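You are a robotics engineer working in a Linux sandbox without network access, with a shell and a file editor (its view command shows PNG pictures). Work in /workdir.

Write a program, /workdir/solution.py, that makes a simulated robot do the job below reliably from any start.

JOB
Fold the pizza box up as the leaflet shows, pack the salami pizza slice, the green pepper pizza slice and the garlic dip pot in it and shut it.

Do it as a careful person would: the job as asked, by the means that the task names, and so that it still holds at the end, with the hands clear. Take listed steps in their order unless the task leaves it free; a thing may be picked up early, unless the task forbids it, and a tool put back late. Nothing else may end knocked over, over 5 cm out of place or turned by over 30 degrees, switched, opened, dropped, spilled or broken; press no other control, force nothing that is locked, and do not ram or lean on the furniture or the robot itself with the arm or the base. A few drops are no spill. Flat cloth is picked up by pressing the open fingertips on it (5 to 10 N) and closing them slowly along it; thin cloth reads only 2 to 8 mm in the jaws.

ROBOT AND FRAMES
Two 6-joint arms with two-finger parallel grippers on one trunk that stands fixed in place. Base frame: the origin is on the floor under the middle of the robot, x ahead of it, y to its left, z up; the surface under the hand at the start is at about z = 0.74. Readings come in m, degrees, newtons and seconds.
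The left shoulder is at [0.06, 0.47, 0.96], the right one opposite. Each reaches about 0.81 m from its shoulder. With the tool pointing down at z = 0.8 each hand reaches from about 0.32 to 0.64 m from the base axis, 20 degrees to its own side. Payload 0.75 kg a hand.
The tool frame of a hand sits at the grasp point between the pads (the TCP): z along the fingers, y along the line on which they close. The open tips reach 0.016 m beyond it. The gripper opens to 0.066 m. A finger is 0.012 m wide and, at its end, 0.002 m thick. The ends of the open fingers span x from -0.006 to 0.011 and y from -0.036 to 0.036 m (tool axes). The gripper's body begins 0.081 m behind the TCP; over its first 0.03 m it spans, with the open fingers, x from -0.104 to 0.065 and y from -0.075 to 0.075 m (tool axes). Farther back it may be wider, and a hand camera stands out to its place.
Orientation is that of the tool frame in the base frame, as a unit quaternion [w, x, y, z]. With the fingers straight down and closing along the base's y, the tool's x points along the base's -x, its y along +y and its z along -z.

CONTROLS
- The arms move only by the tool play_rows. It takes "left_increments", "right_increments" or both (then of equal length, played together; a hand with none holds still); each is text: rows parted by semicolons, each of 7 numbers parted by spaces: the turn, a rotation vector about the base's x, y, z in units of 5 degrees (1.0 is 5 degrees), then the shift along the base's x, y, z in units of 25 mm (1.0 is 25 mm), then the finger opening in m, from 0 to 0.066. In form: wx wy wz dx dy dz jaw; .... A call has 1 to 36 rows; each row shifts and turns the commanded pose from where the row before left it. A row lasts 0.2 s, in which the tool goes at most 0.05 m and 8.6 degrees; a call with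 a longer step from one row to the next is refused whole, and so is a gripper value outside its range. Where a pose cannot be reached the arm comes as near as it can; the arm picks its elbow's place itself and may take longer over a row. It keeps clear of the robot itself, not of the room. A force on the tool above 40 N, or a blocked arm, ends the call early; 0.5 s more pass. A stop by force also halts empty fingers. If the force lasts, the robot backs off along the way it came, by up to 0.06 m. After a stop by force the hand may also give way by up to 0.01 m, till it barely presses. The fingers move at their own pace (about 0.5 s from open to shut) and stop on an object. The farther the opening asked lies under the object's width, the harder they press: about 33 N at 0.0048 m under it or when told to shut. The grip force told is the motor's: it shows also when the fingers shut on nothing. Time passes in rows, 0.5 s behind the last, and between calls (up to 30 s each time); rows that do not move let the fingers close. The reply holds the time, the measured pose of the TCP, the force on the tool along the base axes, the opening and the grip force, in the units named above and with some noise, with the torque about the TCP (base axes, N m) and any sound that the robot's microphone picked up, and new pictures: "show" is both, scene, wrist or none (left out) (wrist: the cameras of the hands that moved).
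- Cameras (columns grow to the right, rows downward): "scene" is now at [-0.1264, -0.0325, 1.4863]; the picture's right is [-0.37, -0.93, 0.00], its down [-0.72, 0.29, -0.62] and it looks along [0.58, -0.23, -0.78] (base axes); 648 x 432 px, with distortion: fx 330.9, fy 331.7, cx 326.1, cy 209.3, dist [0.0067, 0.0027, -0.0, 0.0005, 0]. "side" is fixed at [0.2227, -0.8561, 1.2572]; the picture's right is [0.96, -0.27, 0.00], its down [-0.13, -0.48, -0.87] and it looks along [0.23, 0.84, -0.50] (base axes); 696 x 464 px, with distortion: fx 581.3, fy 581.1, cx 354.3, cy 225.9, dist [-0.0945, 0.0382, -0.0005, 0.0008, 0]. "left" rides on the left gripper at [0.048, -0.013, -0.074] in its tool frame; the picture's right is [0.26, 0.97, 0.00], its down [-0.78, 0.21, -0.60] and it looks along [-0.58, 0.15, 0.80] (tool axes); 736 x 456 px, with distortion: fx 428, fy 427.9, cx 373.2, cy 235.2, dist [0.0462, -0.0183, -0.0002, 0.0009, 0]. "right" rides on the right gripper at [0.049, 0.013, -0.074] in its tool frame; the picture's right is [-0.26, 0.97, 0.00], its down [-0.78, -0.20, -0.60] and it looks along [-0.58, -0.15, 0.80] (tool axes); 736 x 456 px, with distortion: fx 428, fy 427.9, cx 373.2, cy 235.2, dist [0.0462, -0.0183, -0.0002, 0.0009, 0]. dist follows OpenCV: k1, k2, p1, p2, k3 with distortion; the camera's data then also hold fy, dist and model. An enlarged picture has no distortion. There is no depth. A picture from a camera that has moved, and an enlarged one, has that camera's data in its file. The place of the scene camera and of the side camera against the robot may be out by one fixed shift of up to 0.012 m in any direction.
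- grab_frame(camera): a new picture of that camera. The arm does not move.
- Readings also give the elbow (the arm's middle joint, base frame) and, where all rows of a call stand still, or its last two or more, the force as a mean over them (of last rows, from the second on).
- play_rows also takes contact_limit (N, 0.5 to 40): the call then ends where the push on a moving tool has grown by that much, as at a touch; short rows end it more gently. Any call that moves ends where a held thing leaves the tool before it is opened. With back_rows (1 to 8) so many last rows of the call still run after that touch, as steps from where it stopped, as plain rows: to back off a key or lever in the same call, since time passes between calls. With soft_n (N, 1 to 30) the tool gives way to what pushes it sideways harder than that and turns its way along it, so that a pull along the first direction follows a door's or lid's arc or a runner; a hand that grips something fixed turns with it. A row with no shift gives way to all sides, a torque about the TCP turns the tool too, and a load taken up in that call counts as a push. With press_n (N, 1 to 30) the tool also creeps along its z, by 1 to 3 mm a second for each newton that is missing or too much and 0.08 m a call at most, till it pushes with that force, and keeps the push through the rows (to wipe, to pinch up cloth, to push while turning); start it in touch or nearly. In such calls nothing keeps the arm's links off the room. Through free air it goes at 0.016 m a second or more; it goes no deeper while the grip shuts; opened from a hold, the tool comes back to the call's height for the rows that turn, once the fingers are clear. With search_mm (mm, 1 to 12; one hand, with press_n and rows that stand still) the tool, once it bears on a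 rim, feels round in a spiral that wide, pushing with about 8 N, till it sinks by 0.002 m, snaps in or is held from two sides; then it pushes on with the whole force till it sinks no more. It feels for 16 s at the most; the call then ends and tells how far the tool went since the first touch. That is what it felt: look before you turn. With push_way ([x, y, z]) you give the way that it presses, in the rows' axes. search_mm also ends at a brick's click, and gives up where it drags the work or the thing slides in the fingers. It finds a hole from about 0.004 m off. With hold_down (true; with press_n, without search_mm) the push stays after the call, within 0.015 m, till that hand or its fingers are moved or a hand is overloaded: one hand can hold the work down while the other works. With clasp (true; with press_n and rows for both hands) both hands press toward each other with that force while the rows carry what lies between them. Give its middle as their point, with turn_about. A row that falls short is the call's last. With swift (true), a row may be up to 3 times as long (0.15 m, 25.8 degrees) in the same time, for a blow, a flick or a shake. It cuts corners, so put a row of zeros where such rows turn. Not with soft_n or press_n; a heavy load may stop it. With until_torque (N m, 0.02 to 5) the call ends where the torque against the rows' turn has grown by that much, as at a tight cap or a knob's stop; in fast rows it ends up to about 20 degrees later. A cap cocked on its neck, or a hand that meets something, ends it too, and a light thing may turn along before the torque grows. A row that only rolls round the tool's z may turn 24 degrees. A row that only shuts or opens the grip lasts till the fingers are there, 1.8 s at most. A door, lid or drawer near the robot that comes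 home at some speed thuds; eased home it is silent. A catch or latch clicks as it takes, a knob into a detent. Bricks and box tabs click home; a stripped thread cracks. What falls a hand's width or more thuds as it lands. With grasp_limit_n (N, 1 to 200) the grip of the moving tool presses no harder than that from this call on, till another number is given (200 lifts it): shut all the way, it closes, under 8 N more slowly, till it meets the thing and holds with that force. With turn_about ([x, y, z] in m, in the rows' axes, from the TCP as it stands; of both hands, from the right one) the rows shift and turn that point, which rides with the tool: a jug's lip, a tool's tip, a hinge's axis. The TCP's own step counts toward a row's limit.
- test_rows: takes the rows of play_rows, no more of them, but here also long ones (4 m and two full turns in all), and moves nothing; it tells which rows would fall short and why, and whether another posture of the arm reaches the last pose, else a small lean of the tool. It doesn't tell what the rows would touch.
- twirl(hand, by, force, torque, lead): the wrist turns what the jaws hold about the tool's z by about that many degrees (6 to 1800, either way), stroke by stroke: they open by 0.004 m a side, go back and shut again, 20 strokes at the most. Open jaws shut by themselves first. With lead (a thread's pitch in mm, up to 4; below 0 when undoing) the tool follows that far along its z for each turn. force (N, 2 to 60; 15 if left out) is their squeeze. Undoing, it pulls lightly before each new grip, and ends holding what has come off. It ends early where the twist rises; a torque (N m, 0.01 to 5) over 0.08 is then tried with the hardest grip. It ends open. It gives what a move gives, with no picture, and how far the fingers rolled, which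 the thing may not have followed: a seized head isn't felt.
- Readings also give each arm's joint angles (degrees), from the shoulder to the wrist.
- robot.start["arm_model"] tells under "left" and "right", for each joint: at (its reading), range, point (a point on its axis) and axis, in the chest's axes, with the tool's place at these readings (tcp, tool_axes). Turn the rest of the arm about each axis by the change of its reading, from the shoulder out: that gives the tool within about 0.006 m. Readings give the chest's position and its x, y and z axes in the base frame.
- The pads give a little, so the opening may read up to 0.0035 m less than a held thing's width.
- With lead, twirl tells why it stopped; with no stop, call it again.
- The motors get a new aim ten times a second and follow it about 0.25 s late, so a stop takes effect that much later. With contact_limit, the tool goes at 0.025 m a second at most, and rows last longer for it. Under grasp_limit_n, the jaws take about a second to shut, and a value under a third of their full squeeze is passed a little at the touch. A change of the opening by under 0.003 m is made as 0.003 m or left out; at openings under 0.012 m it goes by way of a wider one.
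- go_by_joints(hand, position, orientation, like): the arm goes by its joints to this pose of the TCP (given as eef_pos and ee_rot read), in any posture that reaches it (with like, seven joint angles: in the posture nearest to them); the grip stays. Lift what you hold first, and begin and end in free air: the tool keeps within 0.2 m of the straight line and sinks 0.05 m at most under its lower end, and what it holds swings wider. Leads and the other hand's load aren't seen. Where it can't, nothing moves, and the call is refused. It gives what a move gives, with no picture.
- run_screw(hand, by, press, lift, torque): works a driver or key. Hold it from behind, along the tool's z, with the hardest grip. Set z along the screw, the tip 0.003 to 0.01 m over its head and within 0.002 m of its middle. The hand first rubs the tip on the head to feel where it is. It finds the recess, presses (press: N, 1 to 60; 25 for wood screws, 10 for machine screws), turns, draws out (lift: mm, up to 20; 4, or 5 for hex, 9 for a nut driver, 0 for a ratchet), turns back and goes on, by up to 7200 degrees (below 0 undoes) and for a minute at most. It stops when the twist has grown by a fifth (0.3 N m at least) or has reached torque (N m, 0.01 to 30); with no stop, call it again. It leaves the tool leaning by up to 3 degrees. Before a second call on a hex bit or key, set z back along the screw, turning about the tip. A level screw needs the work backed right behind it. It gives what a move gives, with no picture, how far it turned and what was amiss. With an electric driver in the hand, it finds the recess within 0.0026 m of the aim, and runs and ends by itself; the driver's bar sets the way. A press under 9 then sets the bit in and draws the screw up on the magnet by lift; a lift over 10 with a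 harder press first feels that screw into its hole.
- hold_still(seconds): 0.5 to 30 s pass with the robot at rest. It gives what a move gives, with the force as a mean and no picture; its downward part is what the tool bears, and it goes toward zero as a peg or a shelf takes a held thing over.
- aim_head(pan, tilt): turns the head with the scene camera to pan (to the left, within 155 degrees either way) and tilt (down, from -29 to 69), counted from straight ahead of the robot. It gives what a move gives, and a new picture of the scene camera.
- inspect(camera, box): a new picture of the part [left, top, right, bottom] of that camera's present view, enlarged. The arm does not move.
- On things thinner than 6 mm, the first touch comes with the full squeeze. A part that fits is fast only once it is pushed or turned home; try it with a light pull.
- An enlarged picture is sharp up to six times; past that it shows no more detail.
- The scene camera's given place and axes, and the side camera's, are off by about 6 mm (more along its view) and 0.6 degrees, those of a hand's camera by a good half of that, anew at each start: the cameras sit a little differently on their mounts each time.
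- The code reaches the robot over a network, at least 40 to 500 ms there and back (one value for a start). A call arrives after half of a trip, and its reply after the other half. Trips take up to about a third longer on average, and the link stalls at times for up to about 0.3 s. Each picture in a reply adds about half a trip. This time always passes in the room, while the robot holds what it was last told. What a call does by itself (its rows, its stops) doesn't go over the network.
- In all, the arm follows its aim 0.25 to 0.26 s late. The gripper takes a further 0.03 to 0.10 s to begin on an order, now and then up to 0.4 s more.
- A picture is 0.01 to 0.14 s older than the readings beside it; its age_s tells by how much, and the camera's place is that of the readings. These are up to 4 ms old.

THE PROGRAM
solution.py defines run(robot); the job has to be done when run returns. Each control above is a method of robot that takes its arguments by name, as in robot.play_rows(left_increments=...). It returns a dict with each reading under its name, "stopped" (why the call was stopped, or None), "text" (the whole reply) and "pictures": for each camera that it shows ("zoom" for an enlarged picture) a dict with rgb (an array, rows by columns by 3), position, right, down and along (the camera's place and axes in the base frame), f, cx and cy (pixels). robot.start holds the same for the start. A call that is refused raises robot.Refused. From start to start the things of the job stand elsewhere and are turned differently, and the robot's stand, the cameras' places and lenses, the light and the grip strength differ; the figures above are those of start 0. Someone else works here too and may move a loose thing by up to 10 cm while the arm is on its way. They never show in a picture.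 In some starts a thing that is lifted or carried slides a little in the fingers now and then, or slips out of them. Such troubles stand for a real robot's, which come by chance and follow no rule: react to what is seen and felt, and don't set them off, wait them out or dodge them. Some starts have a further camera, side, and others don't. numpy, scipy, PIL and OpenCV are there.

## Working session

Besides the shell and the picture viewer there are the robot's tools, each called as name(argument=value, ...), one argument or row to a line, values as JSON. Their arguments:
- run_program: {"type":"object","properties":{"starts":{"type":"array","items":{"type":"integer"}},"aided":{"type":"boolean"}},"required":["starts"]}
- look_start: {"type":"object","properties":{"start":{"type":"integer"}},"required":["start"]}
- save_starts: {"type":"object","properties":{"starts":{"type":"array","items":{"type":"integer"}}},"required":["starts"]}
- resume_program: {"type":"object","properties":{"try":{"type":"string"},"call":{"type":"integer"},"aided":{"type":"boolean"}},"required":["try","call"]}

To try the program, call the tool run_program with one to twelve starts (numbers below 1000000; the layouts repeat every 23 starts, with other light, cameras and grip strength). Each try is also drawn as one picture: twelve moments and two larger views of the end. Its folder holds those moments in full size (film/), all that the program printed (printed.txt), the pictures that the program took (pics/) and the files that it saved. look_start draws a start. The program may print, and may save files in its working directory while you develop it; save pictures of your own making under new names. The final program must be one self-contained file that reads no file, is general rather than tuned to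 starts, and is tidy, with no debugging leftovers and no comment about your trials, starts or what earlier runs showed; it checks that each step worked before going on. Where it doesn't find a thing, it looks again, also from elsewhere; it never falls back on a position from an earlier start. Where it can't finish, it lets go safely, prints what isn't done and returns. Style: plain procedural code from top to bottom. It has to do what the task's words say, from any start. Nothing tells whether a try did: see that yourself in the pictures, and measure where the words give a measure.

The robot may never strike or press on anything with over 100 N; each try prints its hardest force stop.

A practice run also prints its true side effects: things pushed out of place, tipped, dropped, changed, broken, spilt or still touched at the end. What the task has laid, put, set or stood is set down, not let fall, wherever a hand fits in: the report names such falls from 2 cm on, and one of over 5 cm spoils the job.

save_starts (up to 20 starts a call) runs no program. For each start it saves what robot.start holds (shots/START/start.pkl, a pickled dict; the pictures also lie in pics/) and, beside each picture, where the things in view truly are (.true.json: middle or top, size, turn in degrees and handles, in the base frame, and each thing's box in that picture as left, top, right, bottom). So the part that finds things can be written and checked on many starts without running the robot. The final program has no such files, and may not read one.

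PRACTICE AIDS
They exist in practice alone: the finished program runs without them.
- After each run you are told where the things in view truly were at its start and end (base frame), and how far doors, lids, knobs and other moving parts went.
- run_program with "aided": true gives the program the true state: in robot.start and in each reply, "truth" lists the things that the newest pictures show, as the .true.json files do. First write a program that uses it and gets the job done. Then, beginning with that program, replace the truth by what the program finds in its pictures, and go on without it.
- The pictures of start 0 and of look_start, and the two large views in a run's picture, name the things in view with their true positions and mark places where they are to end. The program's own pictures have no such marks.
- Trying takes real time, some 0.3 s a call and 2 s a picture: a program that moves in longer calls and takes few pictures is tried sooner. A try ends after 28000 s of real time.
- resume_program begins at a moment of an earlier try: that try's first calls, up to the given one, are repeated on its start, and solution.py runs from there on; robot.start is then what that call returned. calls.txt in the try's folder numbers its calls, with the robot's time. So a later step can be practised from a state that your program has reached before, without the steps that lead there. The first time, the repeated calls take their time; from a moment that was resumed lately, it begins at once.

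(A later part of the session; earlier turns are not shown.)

```bash
cd /workdir/dev && ls -la && wc -l core.py eyes.py job.py hooks.py build.py && cat build.py
```

```text
total 496
drwxr-xr-x 2 agent agent  4096 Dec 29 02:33 .
drwxr-xr-x 7 agent agent  4096 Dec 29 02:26 ..
-rw-r--r-- 1 agent agent   932 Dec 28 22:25 aid.py
-rw-r--r-- 1 agent agent  1736 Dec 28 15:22 arm15.py
-rw-r--r-- 1 agent agent   490 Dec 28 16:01 build.py
-rw-r--r-- 1 agent agent  3178 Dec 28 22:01 c1.py
-rw-r--r-- 1 agent agent  1719 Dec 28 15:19 cal1.py
-rw-r--r-- 1 agent agent   633 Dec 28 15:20 cal2.py
-rw-r--r-- 1 agent agent  2775 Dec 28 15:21 cal3.py
-rw-r--r-- 1 agent agent 12790 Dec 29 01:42 core.py
-rw-r--r-- 1 agent agent 11936 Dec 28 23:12 core_039.py
-rw-r--r-- 1 agent agent  1303 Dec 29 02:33 diag.py
-rw-r--r-- 1 agent agent  4927 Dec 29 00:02 dry.py
-rw-r--r-- 1 agent agent   494 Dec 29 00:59 dryaid.py
-rw-r--r-- 1 agent agent  1832 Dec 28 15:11 e1.py
-rw-r--r-- 1 agent agent  1071 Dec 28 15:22 e2.py
-rw-r--r-- 1 agent agent  1442 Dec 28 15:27 e3.py
-rw-r--r-- 1 agent agent  1359 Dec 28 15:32 e4.py
-rw-r--r-- 1 agent agent  1519 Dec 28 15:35 e5.py
-rw-r--r-- 1 agent agent   634 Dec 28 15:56 e6.py
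-rw-r--r-- 1 agent agent  2069 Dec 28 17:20 e7.py
-rw-r--r-- 1 agent agent 15375 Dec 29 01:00 eyes.py
-rw-r--r-- 1 agent agent 15302 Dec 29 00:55 eyes_041.py
-rw-r--r-- 1 agent agent  1822 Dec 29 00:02 feas.py
-rw-r--r-- 1 agent agent   869 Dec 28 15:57 grid.py
-rw-r--r-- 1 agent agent  5077 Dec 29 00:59 hooks.py
-rw-r--r-- 1 agent agent 32694 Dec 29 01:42 job.py
-rw-r--r-- 1 agent agent 24875 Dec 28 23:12 job_039.py
-rw-r--r-- 1 agent agent 30952 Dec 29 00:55 job_041.py
-rw-r--r-- 1 agent agent 33020 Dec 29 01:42 jobdiag.py
-rw-r--r-- 1 agent agent  1229 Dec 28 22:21 k1.py
-rw-r--r-- 1 agent agent  1529 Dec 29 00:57 k10.py
-rw-r--r-- 1 agent agent   267 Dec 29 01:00 k11.py
-rw-r--r-- 1 agent agent  1163 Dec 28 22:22 k2.py
-rw-r--r-- 1 agent agent  1166 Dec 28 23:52 k3.py
-rw-r--r-- 1 agent agent  1347 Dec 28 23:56 k4.py
-rw-r--r-- 1 agent agent  1131 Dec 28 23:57 k5.py
-rw-r--r-- 1 agent agent   861 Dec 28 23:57 k6.py
-rw-r--r-- 1 agent agent  1524 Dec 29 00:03 k7.py
-rw-r--r-- 1 agent agent  1162 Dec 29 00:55 k8.py
-rw-r--r-- 1 agent agent   672 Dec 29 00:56 k9.py
-rw-r--r-- 1 agent agent   933 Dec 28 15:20 kin0.py
-rw-r--r-- 1 agent agent  1439 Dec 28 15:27 lagfit.py
-rw-r--r-- 1 agent agent  2634 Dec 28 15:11 lib0.py
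-rw-r--r-- 1 agent agent  5989 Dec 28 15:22 lib1.py
-rw-r--r-- 1 agent agent  6967 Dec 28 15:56 lib2.py
-rw-r--r-- 1 agent agent   150 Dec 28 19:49 main.py
-rw-r--r-- 1 agent agent  1904 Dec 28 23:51 off.py
-rw-r--r-- 1 agent agent   399 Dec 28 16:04 p2.py
-rw-r--r-- 1 agent agent  2794 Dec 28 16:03 plan.py
-rw-r--r-- 1 agent agent   484 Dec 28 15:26 stiff.py
-rw-r--r-- 1 agent agent   903 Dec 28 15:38 stiff2.py
-rw-r--r-- 1 agent agent  1064 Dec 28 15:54 stiff3.py
-rw-r--r-- 1 agent agent  3846 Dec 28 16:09 t1.py
-rw-r--r-- 1 agent agent  6730 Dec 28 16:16 t2.py
-rw-r--r-- 1 agent agent 11370 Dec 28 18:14 t3.py
-rw-r--r-- 1 agent agent 12834 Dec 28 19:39 t4.py
-rw-r--r-- 1 agent agent 17625 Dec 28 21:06 t5.py
-rw-r--r-- 1 agent agent 18300 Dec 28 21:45 t6.py
-rw-r--r-- 1 agent agent   731 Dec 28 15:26 tips.py
-rw-r--r-- 1 agent agent   793 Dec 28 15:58 top.py
-rw-r--r-- 1 agent agent 11284 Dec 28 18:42 tx.py
-rw-r--r-- 1 agent agent  3925 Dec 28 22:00 views.py
-rw-r--r-- 1 agent agent  2730 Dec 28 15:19 vis0.py
-rw-r--r-- 1 agent agent  1203 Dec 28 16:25 x1.py
  348 core.py
  344 eyes.py
  803 job.py
   81 hooks.py
    8 build.py
 1584 total
import sys,base64,zlib,pickle,glob
# build.py "parts" [run mark]
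src=''.join(open('/workdir/dev/'+f+'.py').read()+'\n' for f in sys.argv[1].split())
res=''
if len(sys.argv)>2:
    d=glob.glob('/workdir/runs/%s*'%sys.argv[2])[0];b=open(d+'/mark_%s.pkl'%sys.argv[3],'rb').read()
    res=base64.b64encode(zlib.compress(b)).decode();print('resume',d.split('/')[-1],'call',pickle.loads(b)[2])
open('/workdir/solution.py','w').write(src+'RESUME=%r\nFROM=%r\n'%(res,sys.argv[3] if res else None))
```

```bash
cd /workdir/dev && cat core.py
```

```text
import re

import cv2
import numpy as np
from scipy.ndimage import map_coordinates
from scipy.optimize import least_squares
from scipy.spatial.transform import Rotation

# Lengths are in mm, angles in degrees, forces in N. Places are given in the
# table frame: the base frame, raised to the table's top.
TABLE = 740.0
HANDS = ("left", "right")
X, Y, Z = np.eye(3)
WORLD = np.eye(4)

JOINTS = [0, 1, 3, 4, 5, 6]
STIFFNESS = np.array([80, 250, 225, 38, 110, 20]) * 1000.0
FRICTION_LAG = np.array([0.18, 0.68, 0.45, 0.08, 0.1, 0.27])
OPEN = 66.0

S = {}      # what is known of the room
ARM = {}    # what is known of each arm


class Trouble(Exception):
    """The job cannot go on."""


class Mishap(Trouble):
    """A move went wrong; it is worth another try."""


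# ---------------------------------------------------------------- geometry

def turn(axis, angle=1.0):
    return cv2.Rodrigues(np.radians(np.array(axis, float) * angle))[0]


def turn_of(R):
    return np.degrees(Rotation.from_matrix(R).as_rotvec())


def unit(v):
    return np.array(v, float) / np.linalg.norm(v)


def sin(a):
    return np.sin(np.radians(a))


def cos(a):
    return np.cos(np.radians(a))


def frame(origin, R=np.eye(3)):
    T = np.eye(4)
    T[:3, :3], T[:3, 3] = R, origin
    return T


def apply(T, points):
    return np.array(points, float) @ T[:3, :3].T + T[:3, 3]


def unapply(T, points):
    return (np.array(points, float) - T[:3, 3]) @ T[:3, :3]


def apart(a, b, points=((0, 150, 0), (0, -300, 0))):
    """How far these points, by default the blank's two ends, differ between two frames."""
    return np.linalg.norm(apply(a, points) - apply(b, points), axis=1).max()


def tool(along, closing):
    z = unit(along)
    y = unit(closing - z * np.dot(closing, z))
    return np.array([np.cross(y, z), y, z]).T


# -------------------------------------------------------------------- arms

def kinematics(hand, q):
    """Place, axes and Jacobian (per radian) of the TCP at six joint angles."""
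    model = ARM[hand]["model"]
    R, t, points, axes = np.eye(3), S["chest"], [], []
    for angle, j in zip(q, JOINTS):
        axis, point = unit(model["axis"][j]), np.array(model["point"][j]) * 1000
        points.append(R @ point + t)
        axes.append(R @ axis)
        Q = turn(axis, angle - model["at"][j])
        R, t = R @ Q, t + R @ (point - Q @ point)
    p = R @ model["tcp"] * 1000 + t
    jacobian = np.vstack([np.cross(axes, p - np.array(points)).T, np.transpose(axes)])
    return p, R @ np.transpose(model["tool_axes"]), jacobian


def solve_joints(hand, p, R, q):
    weight = np.array([0.001] * 3 + [1] * 3)
    q = np.array(q, float)
    for _ in range(40):
        p1, R1, jacobian = kinematics(hand, q)
        miss = np.r_[p - p1, np.radians(turn_of(R @ R1.T))] * weight
        if np.abs(miss).max() < 5e-5:
            break
        J = jacobian * weight[:, None]
        step = np.degrees(np.linalg.solve(J.T @ J + 1e-4 * np.eye(6), J.T @ miss))
        q += step * min(1, 20 / np.abs(step).max())
        q[2] = max(q[2], 2)
    return q


def read_pose(hand):
    w, *v = S["reply"][hand + "_ee_rot"]
    p = np.array(S["reply"][hand + "_eef_pos"]) * 1000 - Z * TABLE
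    return p, Rotation.from_quat([*v, w]).as_matrix()


def read_joints(hand):
    q = np.array(S["reply"][hand + "_joint angles"])[JOINTS]
    return solve_joints(hand, *read_pose(hand), q)


def pose(hand):
    return kinematics(hand, read_joints(hand) + ARM[hand]["offset"])[:2]


def gap(hand):
    return S["reply"][hand + "_finger_gap"] * 1000


def where(hand, tip, T=WORLD):
    p, R = pose(hand)
    return unapply(T, p + R @ tip)


def fingertip(side, jaw=OPEN):
    return np.array([1, side * jaw / 2, 16.0])


MID_TIP = fingertip(0)


def way(T, point, R, jaw, tip=MID_TIP, force=(0, 0, 0)):
    """A waypoint: the tool's point `tip` is at `point` of frame T and pushes with `force`."""
    Q = T[:3, :3]
    return dict(point=apply(T, point), R=Q @ R, jaw=jaw, tip=np.array(tip, float),
                force=Q @ np.array(force, float))


def tcp_of(w):
    return w["point"] - w["R"] @ w["tip"]


def take_stock(hand):
    """Makes the pose that the hand has reached its aim."""
    arm = ARM[hand]
    arm["q"] = read_joints(hand) + arm["offset"]
    arm["bias"] = np.zeros(6)
    arm["aim"] = way(WORLD, *pose(hand), arm["aim"]["jaw"], np.zeros(3))


def lose_track(hand):
    """What the motors aim at is not known any more; the reading has to stand in till `regain_track`."""
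    ARM[hand].update(sent=read_pose(hand), q=read_joints(hand) + ARM[hand]["offset"], adrift=True)


def regain_track(hand):
    p, R = ARM[hand]["sent"]
    control("go_by_joints", hand=hand, position=((p + Z * TABLE) / 1000).tolist(),
            orientation=np.roll(Rotation.from_matrix(R).as_quat(), 1).tolist(),
            like=list(S["reply"][hand + "_joint angles"]))
    ARM[hand]["adrift"] = False


def between(a, b, share):
    mix = {k: a[k] + (b[k] - a[k]) * share for k in ("point", "jaw", "tip", "force")}
    return dict(mix, R=turn(turn_of(b["R"] @ a["R"].T), share) @ a["R"])


def row_for(hand, w):
    """The row that brings the hand to w, allowing for the joints' friction, sag and give."""
    arm = ARM[hand]
    q = solve_joints(hand, tcp_of(w), w["R"], arm["q"])
    arm["drift"] = np.clip(arm["drift"] + (q - arm["q"]) / 0.1, -1, 1)
    arm["q"], arm["aim"] = q, w
    _, R, jacobian = kinematics(hand, q)
    sag = np.array([0, -0.55, -0.95, jacobian[3:, 3] @ np.cross(R[:, 2], Z), 0, 0])
    load = jacobian.T @ np.r_[w["force"], np.cross(R @ w["tip"], w["force"])]
    q = q - arm["offset"] + arm["bias"] + FRICTION_LAG * arm["drift"] + sag + np.degrees(load / STIFFNESS)
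    p, R, _ = kinematics(hand, q)
    p0, R0 = arm["sent"]
    spin, shift = turn_of(R @ R0.T), p - p0
    spin *= 8.5 / max(8.5, np.linalg.norm(spin))
    shift *= 49 / max(49, np.linalg.norm(shift))
    arm["sent"] = (p0 + shift, turn(spin) @ R0)
    return " ".join("%.4f" % v for v in [*spin / 5, *shift / 25, np.clip(w["jaw"], 0, OPEN) / 1000])


def control(name, **arguments):
    reply = getattr(S["robot"], name)(**arguments)
    if "left_eef_pos" in reply:
        S["reply"] = reply
    return reply


def move(ways, step=30, rest=1, **options):
    """Takes one hand or both through their waypoints, leg by leg together."""
    paths = {hand: [ARM[hand]["aim"]] for hand in ways}
    for leg in range(max(map(len, ways.values()))):
        ends, count = {}, 1
        for hand in ways:
            a, b = paths[hand][-1], ways[hand][min(leg, len(ways[hand]) - 1)]
            a = dict(a, point=tcp_of(a) + a["R"] @ b["tip"], tip=b["tip"]) \
                if np.linalg.norm(a["tip"] - b["tip"]) > abs(a["jaw"] - b["jaw"]) / 2 + 0.1 else a
            ends[hand] = a, b
            count = max(count, np.linalg.norm(b["point"] - a["point"]) / step,
                        np.linalg.norm(turn_of(b["R"] @ a["R"].T)) / min(7, step),
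                        np.linalg.norm(b["force"] - a["force"]) / 4)
        count = int(np.ceil(count))
        for hand in ways:
            paths[hand] += [between(*ends[hand], (k + 1) / count) for k in range(count)]
    paths = {hand: path[1:] + path[-1:] * rest for hand, path in paths.items()}
    while any(paths.values()):
        rows = {hand + "_increments": ";".join(row_for(hand, w) for w in path[:36]) for hand, path in paths.items()}
        reply, done = control("play_rows", **rows, **options), 36
        stopped = reply["stopped"] or "out of reach" in reply["text"] and "a pose was out of reach"
        if stopped:
            hands = HANDS if reply["stopped"] else list(paths)
            for hand in hands:
                lose_track(hand)
            if "left the tool" not in stopped or S["way back"]:
                for hand in hands:
                    take_stock(hand)
                raise Mishap(stopped)
            # Card has only slid between the jaws: go on from that row.
            done = int(re.search(r"row (\d+)", stopped).group(1))
            for path in paths.values():
                path.insert(done, path[done - 1])
        paths = {hand: path[done:] for hand, path in paths.items()}


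def go(hand, *ways, **options):
    move({hand: list(ways)}, **options)


def swing(hand, w):
    """Waypoints to w through free air, by the joints, so that the wrist stays within its range."""
    start = ARM[hand]["q"]
    end = solve_joints(hand, tcp_of(w), w["R"], [45, 20, 90, 0, 60, 0])
    end[5] = (end[5] + 180) % 360 - 180
    count = int(np.abs(end - start).max() / 20) + 1
    low = min(tcp_of(w)[2], tcp_of(ARM[hand]["aim"])[2])
    ways = []
    for k in range(1, count):
        p, R, _ = kinematics(hand, start + (end - start) * k / count)
        ways.append(way(WORLD, [p[0], p[1], max(p[2], low)], R, w["jaw"], np.zeros(3)))
    return ways + [w]


def travel(hand, w, *then, **options):
    go(hand, *swing(hand, w), *then, **options)


def miss(hand):
    aim = ARM[hand]["aim"]
    return aim["point"] - where(hand, aim["tip"])


def settle(*hands, within=1.2):
    """Removes what is left of the error in free air."""
    for _ in range(3):
        hands = [hand for hand in hands if np.linalg.norm(miss(hand)) > within]
        if not hands:
            return
        for hand in hands:
            arm = ARM[hand]
            q = read_joints(hand) + arm["offset"]
            arm["bias"] = 0.7 * arm["bias"] + np.clip(arm["q"] - q, -2, 2) * 0.7
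            arm["q"] = q
        move({hand: [ARM[hand]["aim"]] for hand in hands}, rest=2)


def wake(robot):
    S.update({"robot": robot, "reply": robot.start, "colours": {}, "folds": dict.fromkeys(PANELS, 0), "way back": []})
    S["chest"] = np.array(robot.start["chest position"]) * 1000 - Z * TABLE
    for hand, side in zip(HANDS, (1, -1)):
        ARM[hand] = dict(model=robot.start["arm_model"][hand], side=side, offset=np.zeros(6),
                         drift=np.zeros(6), aim=dict(jaw=OPEN))
        ARM[hand]["mount"] = np.linalg.inv(frame(*read_pose(hand))) @ told_place(robot.start["pictures"][hand])
        ARM[hand]["mount error"] = np.zeros(6)
        take_stock(hand)
        lose_track(hand)


# --------------------------------------------------------------- the blank
# The box's frame has its origin on the table under the middle of the floor;
# x points to the far side wall, y to the front wall. A panel is given by its
# parent, a point on its crease, the way it reaches from there and its outline.

CARD = 3.0


def mirrored(outline):
    return [(-x, y) for x, y in outline[::-1]]


def whole(half):
    return half + mirrored(half)


PANELS = {
    "floor": (None, (0, 0), 0, whole([(91.5, -96.6), (91.5, 96.6)])),
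    "front wall": ("floor", (0, 96.6), 90, whole([(92.5, 96.6), (92.5, 145.5)])),
    "wall top": ("front wall", (0, 145.5), 90, whole([(89, 145.5), (89, 152.2)])),
    "inner wall": ("wall top", (0, 152.2), 90, whole([(88.7, 152.2), (86, 200.2), (68, 200.2), (66, 203.1),
                                                      (34, 203.1), (32, 200.2)])),
    "back wall": ("floor", (0, -96.6), -90, whole([(91.3, -145.6), (91.3, -96.6)])),
    "lid": ("back wall", (0, -145.6), -90, whole([(87, -328.8), (87, -145.6)])),
    "flap": ("lid", (0, -328.8), -90, whole([(70.5, -368.3), (81.5, -328.8)])),
}
for name, parent, (x, y), heading, outline in [
        ("side", "floor", (91.5, 0), 0, [(91.5, -93.6), (140.6, -93.6), (140.6, 93.6), (91.5, 93.6)]),
        ("front ear", "%s side", (117, 93.2), 90, [(95, 93.6), (138.8, 93.6), (138.8, 133), (128.5, 153.5), (95, 153.5)]),
        ("back ear", "%s side", (117, -93.2), -90, [(94.5, -149.3), (128.5, -149.3), (138.5, -130), (138.5, -93.6), (94.5, -93.6)]),
        ("wing", "lid", (87, -251), 0, [(87, -321), (128, -305.5), (128, -197), (118.5, -176), (109, -163), (101, -156.5),
                                        (95, -153.5), (87, -152)])]:
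    PANELS["far " + name] = (parent.replace("%s", "far"), (x, y), heading, outline)
    PANELS["near " + name] = (parent.replace("%s", "near"), (-x, y), 180 - heading, mirrored(outline))
EARS = [name for name in PANELS if name.endswith(" ear")]


def crease_on_blank(name):
    _, point, heading, _ = PANELS[name]
    return frame([*point, CARD / 2], turn(Z, heading))


def panel_frame(name, box, folds):
    """Takes points of the flat blank to where they are with the box and its folds as given."""
    if name == "floor":
        return box
    C = crease_on_blank(name)
    return panel_frame(PANELS[name][0], box, folds) @ C @ frame([0, 0, 0], turn(Y, -folds[name])) @ np.linalg.inv(C)


def crease(name):
    """A crease's frame: y along it, x the way its panel reaches when open, z the way it folds."""
    return panel_frame(PANELS[name][0], S["box"], S["folds"]) @ crease_on_blank(name)
```

```bash
cd /workdir/dev && cat eyes.py
```

```text
# ------------------------------------------------------------------ seeing

def lens(picture):
    K = [[picture["f"], 0, picture["cx"]], [0, picture.get("fy", picture["f"]), picture["cy"]], [0, 0, 1]]
    return np.array(K, float), np.array(picture.get("dist", np.zeros(5)), float)


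def told_place(picture):
    u, _, v = np.linalg.svd(np.transpose([picture[k] for k in ("right", "down", "along")]))
    return frame(np.array(picture["position"]) * 1000 - Z * TABLE, u @ v)


def slight(x):
    return frame(x[:3], turn(x[3:6]))


def eye_of(picture):
    """Where the camera truly stood, as far as the calibration tells."""
    if picture["camera"] == "scene":
        return S["head"] @ told_place(picture)
    arm = ARM[picture["camera"]]
    p, R, _ = kinematics(picture["camera"], picture["joints"] + arm["offset"])
    return frame(p, R) @ arm["mount"] @ slight(arm["mount error"])


def rays_of(picture, pixels):
    flat = cv2.undistortPoints(np.array(pixels, float).reshape(-1, 1, 2), *lens(picture))[:, 0]
    return np.c_[flat, np.ones(len(flat))]


def pixels_of(picture, points):
    seen = unapply(eye_of(picture), points).reshape(-1, 3)
    K, dist = lens(picture)
    if not dist.any():
        return seen[:, :2] / seen[:, 2:] * np.diag(K)[:2] + K[:2, 2]
    return cv2.projectPoints(seen, np.zeros(3), np.zeros(3), K, dist)[0][:, 0]


def on_level(eye, rays, height=0):
    ways = rays @ eye[:3, :3].T
    return eye[:3, 3] + ways * (height - eye[2, 3]) / np.minimum(ways[:, 2:], -0.02)


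def sample(image, pixels):
    return map_coordinates(image, np.moveaxis(pixels, -1, 0)[::-1], order=1, mode="nearest")


def photo(camera, box=None):
    if box is None:
        picture = control("grab_frame", camera=camera)["pictures"][camera]
    else:
        picture = control("inspect", camera=camera, box=box)["pictures"]["zoom"]
    return develop(dict(picture, camera=camera, joints=read_joints(camera) if camera in HANDS else None))


def develop(picture):
    rgb = cv2.GaussianBlur(picture["rgb"].astype(np.float32), (0, 0), 1) + 4
    picture["hue"] = np.log(rgb[..., [0, 2]] / rgb[..., 1:2])
    picture["light"], picture["size"] = rgb.mean(2), rgb.shape[1::-1]
    return picture


def close_up(points, margin=25):
    """The scene camera's enlarged picture of these points."""
    whole_view = S["overview"]
    pixels = pixels_of(whole_view, points)
    margin *= whole_view["f"] / 900
    size = np.array(whole_view["size"])
    low, high = np.clip(pixels.min(0) - margin, 0, size - 20), np.clip(pixels.max(0) + margin, 20, size)
    return photo("scene", [int(v) for v in (*low, *high)])


def grid_of(picture, pitch):
    rows, columns = picture["light"].shape
    return np.mgrid[pitch // 2:columns:pitch, pitch // 2:rows:pitch].reshape(2, -1).T


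def learn_colours(pictures):
    """The hues of table and card in this camera: the two that fill the work area."""
    hues = []
    for picture in pictures:
        u, v = grid_of(picture, 4).T
        x, y, _ = on_level(eye_of(picture), rays_of(picture, np.c_[u, v])).T
        lit = picture["light"][v, u] > 0.5 * np.percentile(picture["light"], 80)
        hues.append(picture["hue"][v, u][lit & (x > 280) & (x < 590) & (y > -250) & (y < 450)])
    hues = np.vstack(hues)
    split = np.percentile(hues[:, 0], [3, 90]).mean()
    S["colours"][pictures[0]["camera"]] = [np.median(hues[k], axis=0) for k in (hues[:, 0] < split, hues[:, 0] > split)]


def survey(picture):
    """Finds rays to card, to bare table and to the border between the two."""
    table, card = S["colours"][picture["camera"]]
    span = card - table
    tint = (picture["hue"] - table) @ span / (span @ span)
    stray = np.abs((picture["hue"] - table) @ [-span[1], span[0]]) / (span @ span)
    known = (picture["light"] > 0.42 * np.percentile(picture["light"], 80)) & (stray < 0.4)
    kind = known * ((np.abs(tint - 1) < 0.35) * 1.0 - (np.abs(tint) < 0.35))
    picture["kind"] = kind
    spots = grid_of(picture, picture.get("pitch", 14))
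    kinds = kind[spots[:, 1], spots[:, 0]]
    smooth = cv2.GaussianBlur(tint, (0, 0), 1)
    slope = np.stack(np.gradient(smooth)[::-1], -1)
    inside = (smooth > 0.5).astype(np.uint8)
    v, u = np.nonzero((inside - cv2.erode(inside, np.ones((3, 3), np.uint8)))[6:-6, 6:-6])
    v, u = v + 6, u + 6
    steep = np.maximum(np.linalg.norm(slope[v, u], axis=1), 0.02)[:, None]
    inward = slope[v, u] / steep
    border = np.c_[u, v] - inward * np.clip((smooth[v, u][:, None] - 0.5) / steep, 0, 1.5)
    border = border[(sample(kind, border + 7 * inward) > 0.9) & (sample(kind, border - 5 * inward) < -0.9)]
    border = border[::len(border) // 700 + 1]
    picture["areas"] = rays_of(picture, spots[kinds != 0]), kinds[kinds != 0]
    picture["border"] = rays_of(picture, border) if len(border) else np.zeros((0, 3))
    return picture


def corners_of(name, box, folds):
    """A panel's corners, on its outer face and on its inner one."""
    outline = np.array(PANELS[name][3], float)
    faces = [np.c_[outline, np.full(len(outline), z)] for z in (0, CARD)]
    return apply(panel_frame(name, box, folds), faces)


def all_corners():
    return np.vstack([corners_of(name, S["box"], S["folds"])[0] for name in PANELS])


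def silhouette(picture):
    """Signed distance on the table, in the box's frame, from what the box hides from the camera."""
    eye = unapply(S["box"], eye_of(picture)[:3, 3])
    mask = np.zeros((1600, 1200), np.uint8)
    for name in PANELS:
        corners = corners_of(name, WORLD, S["folds"])
        cast = eye + (corners - eye) * eye[2] / np.maximum(eye[2] - corners[..., 2:], 1)
        outer, inner = np.int32(np.round((cast[..., :2] + [300, 480]) * 32))
        sides = np.stack([outer, inner, np.roll(inner, 1, 0), np.roll(outer, 1, 0)], 1)
        for polygon in (outer, inner, *sides):
            cv2.fillPoly(mask, [polygon], 1, shift=4)
    mask = cv2.morphologyEx(mask, cv2.MORPH_CLOSE, np.ones((7, 7), np.uint8))
    outside, inside = (cv2.distanceTransform(m, cv2.DIST_L2, 5) for m in (1 - mask, mask))
    return np.where(mask, 1 - inside, outside) / 2


def distances(picture, field, box, rays):
    spots = (unapply(box, on_level(eye_of(picture), rays))[:, :2] + [300, 480]) * 2
    return sample(field, spots)


def misfit(picture, field, box, tolerance):
    """How far the box misses the picture: by areas while the tolerance is wide, else by its border."""
    if tolerance <= 4:
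        return distances(picture, field, box, picture["border"])
    rays, kinds = picture["areas"]
    return np.maximum(0, distances(picture, field, box, rays) * kinds)


def best_fit(misfits, x, tolerance, trust=0.1):
    """Robust least squares; x counts in units of its expected spread. Returns x and what is left."""
    for _ in range(12):
        off = misfits(x)
        slopes = np.array([(misfits(x + d) - off) / 0.02 for d in 0.02 * np.eye(len(x))])
        weighted = slopes * trust / (tolerance ** 2 + off ** 2)
        step = np.linalg.solve(weighted @ slopes.T + np.eye(len(x)), -weighted @ off - x)
        x = x + step * min(1.5, 1.5 / max(np.abs(step).max(), 1e-9))
        if np.abs(step).max() < 0.004:
            break
    return x, np.log1p((misfits(x) / tolerance) ** 2).sum()


def moved(box, x):
    return box @ frame([x[0], x[1], 0], turn(Z, x[2]))


def agreement(picture, within=2):
    """The share of the border that lies on the box's outline, among what lies near the box."""
    off = np.abs(distances(picture, silhouette(picture), S["box"], picture["border"]))
    return np.sum(off < within) / max(50, np.sum(off < 25))


def fit_place(picture, tolerances):
    for tolerance in tolerances:
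        field, box, spread = silhouette(picture), S["box"], np.array([20, 20, 8])
        x, left = best_fit(lambda x: misfit(picture, field, moved(box, x * spread), tolerance),
                           np.zeros(3), tolerance, trust=20)
        S["box"] = moved(box, x * spread)
    return left


def find_blank():
    """Searches the scene camera's whole view for the flat blank."""
    learn_colours([S["overview"]])
    picture, found = survey(dict(S["overview"], pitch=4)), []
    for heading in (-60, -30, 0, 30):
        S["box"] = frame([430, 0, 0], turn(Z, heading)) @ frame([0, 90, 0])
        found.append((fit_place(picture, [40, 10]), heading, S["box"]))
    S["box"] = min(found)[2]
    picture = survey(close_up(all_corners(), 40))
    fit_place(picture, [8, 3, 1])
    return picture


def fit_robot(pictures):
    """Fits the joints' offsets, the cameras' mounts and the blank's place to all the pictures at once."""
    spread = np.r_[np.tile([0.8, 0.5, 0.5, 2.5, 2, 2.5] + [3.5] * 3 + [0.35] * 3, 2), [10] * 3, [0.6] * 3, 30, 30, 5]
    box, head = S["box"], frame(told_place(S["overview"])[:3, 3])

    def adopt(x):
        x = x * spread
        for hand, part in zip(HANDS, (x[:12], x[12:24])):
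            ARM[hand].update({"offset": part[:6], "mount error": part[6:]})
        S["head"] = head @ slight(x[24:30]) @ np.linalg.inv(head)
        S["box"] = moved(box, x[30:])

    def misfits(x):
        adopt(x)
        return np.concatenate([misfit(p, f, S["box"], tolerance) for p, f in zip(pictures, fields)])

    x = np.zeros(len(spread))
    for tolerance in (25, 8, 3, 1):
        fields = [silhouette(picture) for picture in pictures]
        x = best_fit(misfits, x, tolerance, trust=1 if tolerance > 4 else 0.15)[0]
        adopt(x)


def sketch(picture, folds):
    """Which panel each pixel would show with these folds; 0 where there is none."""
    eye, (K, _) = eye_of(picture), lens(picture)
    labels, nearness = np.zeros(picture["kind"].shape, np.uint8), np.zeros(picture["kind"].shape, np.float32)
    for label, name in enumerate(PANELS, 1):
        corners = corners_of(name, S["box"], folds).mean(0)
        mask = cv2.fillPoly(np.zeros_like(labels), [np.int32(pixels_of(picture, corners) * 16)], 1, shift=4)
        left, top, width, height = cv2.boundingRect(mask)
        v, u = part = np.s_[top:top + height, left:left + width]
        first, second, third = unapply(eye, corners[:3])
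        normal = np.cross(second - first, third - first)
        a, b, c = normal @ np.linalg.inv(K) / (normal @ first)
        near = a * np.r_[u] + b * np.r_[v][:, None] + c
        shows = (mask[part] > 0) & (near > nearness[part])
        labels[part][shows], nearness[part][shows] = label, near[shows]
    return labels


def likeness(picture, folds):
    """How well the box with these folds explains the picture's edges and colours."""
    if "edges" not in picture:
        slope = np.linalg.norm(np.gradient(np.log(picture["light"])), axis=0)
        slope = cv2.GaussianBlur(slope, (0, 0), 1.2)
        picture["edges"] = slope / (slope + 0.04)
    labels = sketch(picture, folds)
    lines, near_lines = (cv2.morphologyEx(labels, cv2.MORPH_GRADIENT, np.ones((n, n), np.uint8)) > 0 for n in (3, 5))
    colours = np.where(labels > 0, picture["kind"], -picture["kind"])
    return (picture["edges"][lines] - 0.25).sum() + 0.25 * np.minimum(colours, 0)[~near_lines].sum()


def fit_folds(picture, names, guesses):
    """Improves each guess at these folds, one fold after the other, and keeps the likeliest."""
    def score(folds):
        return likeness(picture, folds)

    found = []
    for guess in guesses:
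        folds = dict(S["folds"], **dict(zip(names, guess)))
        for changes in (np.arange(-24, 25, 4.0), np.arange(-3, 4.0)):
            for name in names:
                angles = folds[name] + np.array(sorted(changes, key=abs))
                folds = max((dict(folds, **{name: a}) for a in angles if a >= 0 or name in EARS), key=score)
        found.append(folds)
    S["folds"] = max(found, key=score)


def locate(picture):
    """Fits the box's place, from near where it was and, if need be, from farther off."""
    start, found = S["box"], []
    for tolerances in ([3, 1], [8, 3, 1], [40, 15, 6, 3, 1]):
        S["box"] = start
        fit_place(picture, tolerances)
        found.append((agreement(picture), len(found), S["box"]))
        if found[-1][0] > 0.8 and apart(start, S["box"]) < 4:
            break
    share, _, S["box"] = max(found)
    return share


def look(names=(), guesses=()):
    """Measures where the box is and, given guesses at them, how far the named panels are folded."""
    for _ in range(2):
        flat = [corners_of(name, S["box"], dict.fromkeys(PANELS, 0))[0] for name in PANELS]
        picture = survey(close_up(np.vstack([all_corners(), *flat]), 40))
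        share = locate(picture)
        if names:
            fit_folds(picture, names, guesses)
            share = locate(picture)
        seen(picture,names,share)
        if share > 0.6:
            return
        fit_place(survey(dict(photo("scene"), pitch=4)), [40, 10])
    raise Mishap("the box was lost from sight")


# Hues, as they differ from the card's, and how much they vary.
CHEESE, WHITE = ((0.07, -0.39), 0.1), ((-0.13, 0.15), 0.1)
SALAMI, PEPPER = ((0.85, 0.15), 0.25), ((-0.35, -0.62), 0.19)
TOPPINGS = [(-24, 8, 9.5), (-6.3, -8.3, 9), (14, 2, 8), (33, -1, 6.3)]
BOARD = 12.0


def spot_food(picture, name, region):
    """Matches a thing's top to the picture, laid flat over a region. Returns the match and the thing's frame."""
    top = 22 if "pot" in name else 16
    (x0, x1), (y0, y1) = region
    xs, ys = np.mgrid[x0:x1, y0:y1]
    pixels = pixels_of(picture, np.dstack([xs, ys, np.full(xs.shape, BOARD + top)])).reshape(*xs.shape, 2)
    table, card = S["colours"][picture["camera"]]
    hue, light = (cv2.remap(picture[k], pixels.astype(np.float32), None, cv2.INTER_LINEAR) for k in ("hue", "light"))
    dx, dy = np.mgrid[-55:56, -55:56]

    def share(colour, mask, weight=1):
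        like = np.exp(-0.5 * (((hue - card - colour[0]) / colour[1]) ** 2).sum(2)) * weight * (light > 0)
        return cv2.filter2D(like.astype(np.float32), -1, mask / mask.sum(), borderType=cv2.BORDER_CONSTANT)

    def match(heading):
        x, y = dx * cos(heading) + dy * sin(heading), dy * cos(heading) - dx * sin(heading)
        if "pot" in name:
            bright, r = np.clip(2 * light / np.median(picture["light"]) - 2, 0, 1), np.hypot(x, y)
            scores = share(WHITE, r < 26, bright) - 2 * share(WHITE, (r > 27) & (r < 36), bright)
        else:
            rim = np.min([np.hypot(x - a, y - b) - r for a, b, r in TOPPINGS], axis=0)
            colour, topping = (SALAMI, rim < 0) if "salami" in name else (PEPPER, (rim < 0) & (rim > -3.5))
            cheese = (np.abs(y) < 15.7 - 0.175 * x) & (np.abs(x - 4) < 43) & ~topping
            scores = np.sqrt(np.maximum(0, share(CHEESE, cheese) * share(colour, topping)))
        return scores.max(), heading, scores.argmax()

    score, heading, index = match(90)
    if "pot" not in name:
        heading = max(map(match, range(-90, 270, 10)))[1]
        score, heading, index = max(map(match, range(heading - 6, heading + 7)))
    spot, eye = np.array([xs.flat[index], ys.flat[index], BOARD + top]), eye_of(picture)[:3, 3]
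    x, y, _ = unapply(S["box"], spot)
    beside = share((table - card, 0.1), np.abs(np.hypot(dx, dy) - 45) < 8).flat[index]
    level = CARD if abs(x) < 95 and -330 < y < 100 else 0 if beside > 0.6 else BOARD
    spot = eye + (spot - eye) * (eye[2] - level - top) / (eye[2] - spot[2])
    return score, frame(spot - top * Z, turn(Z, heading))
```

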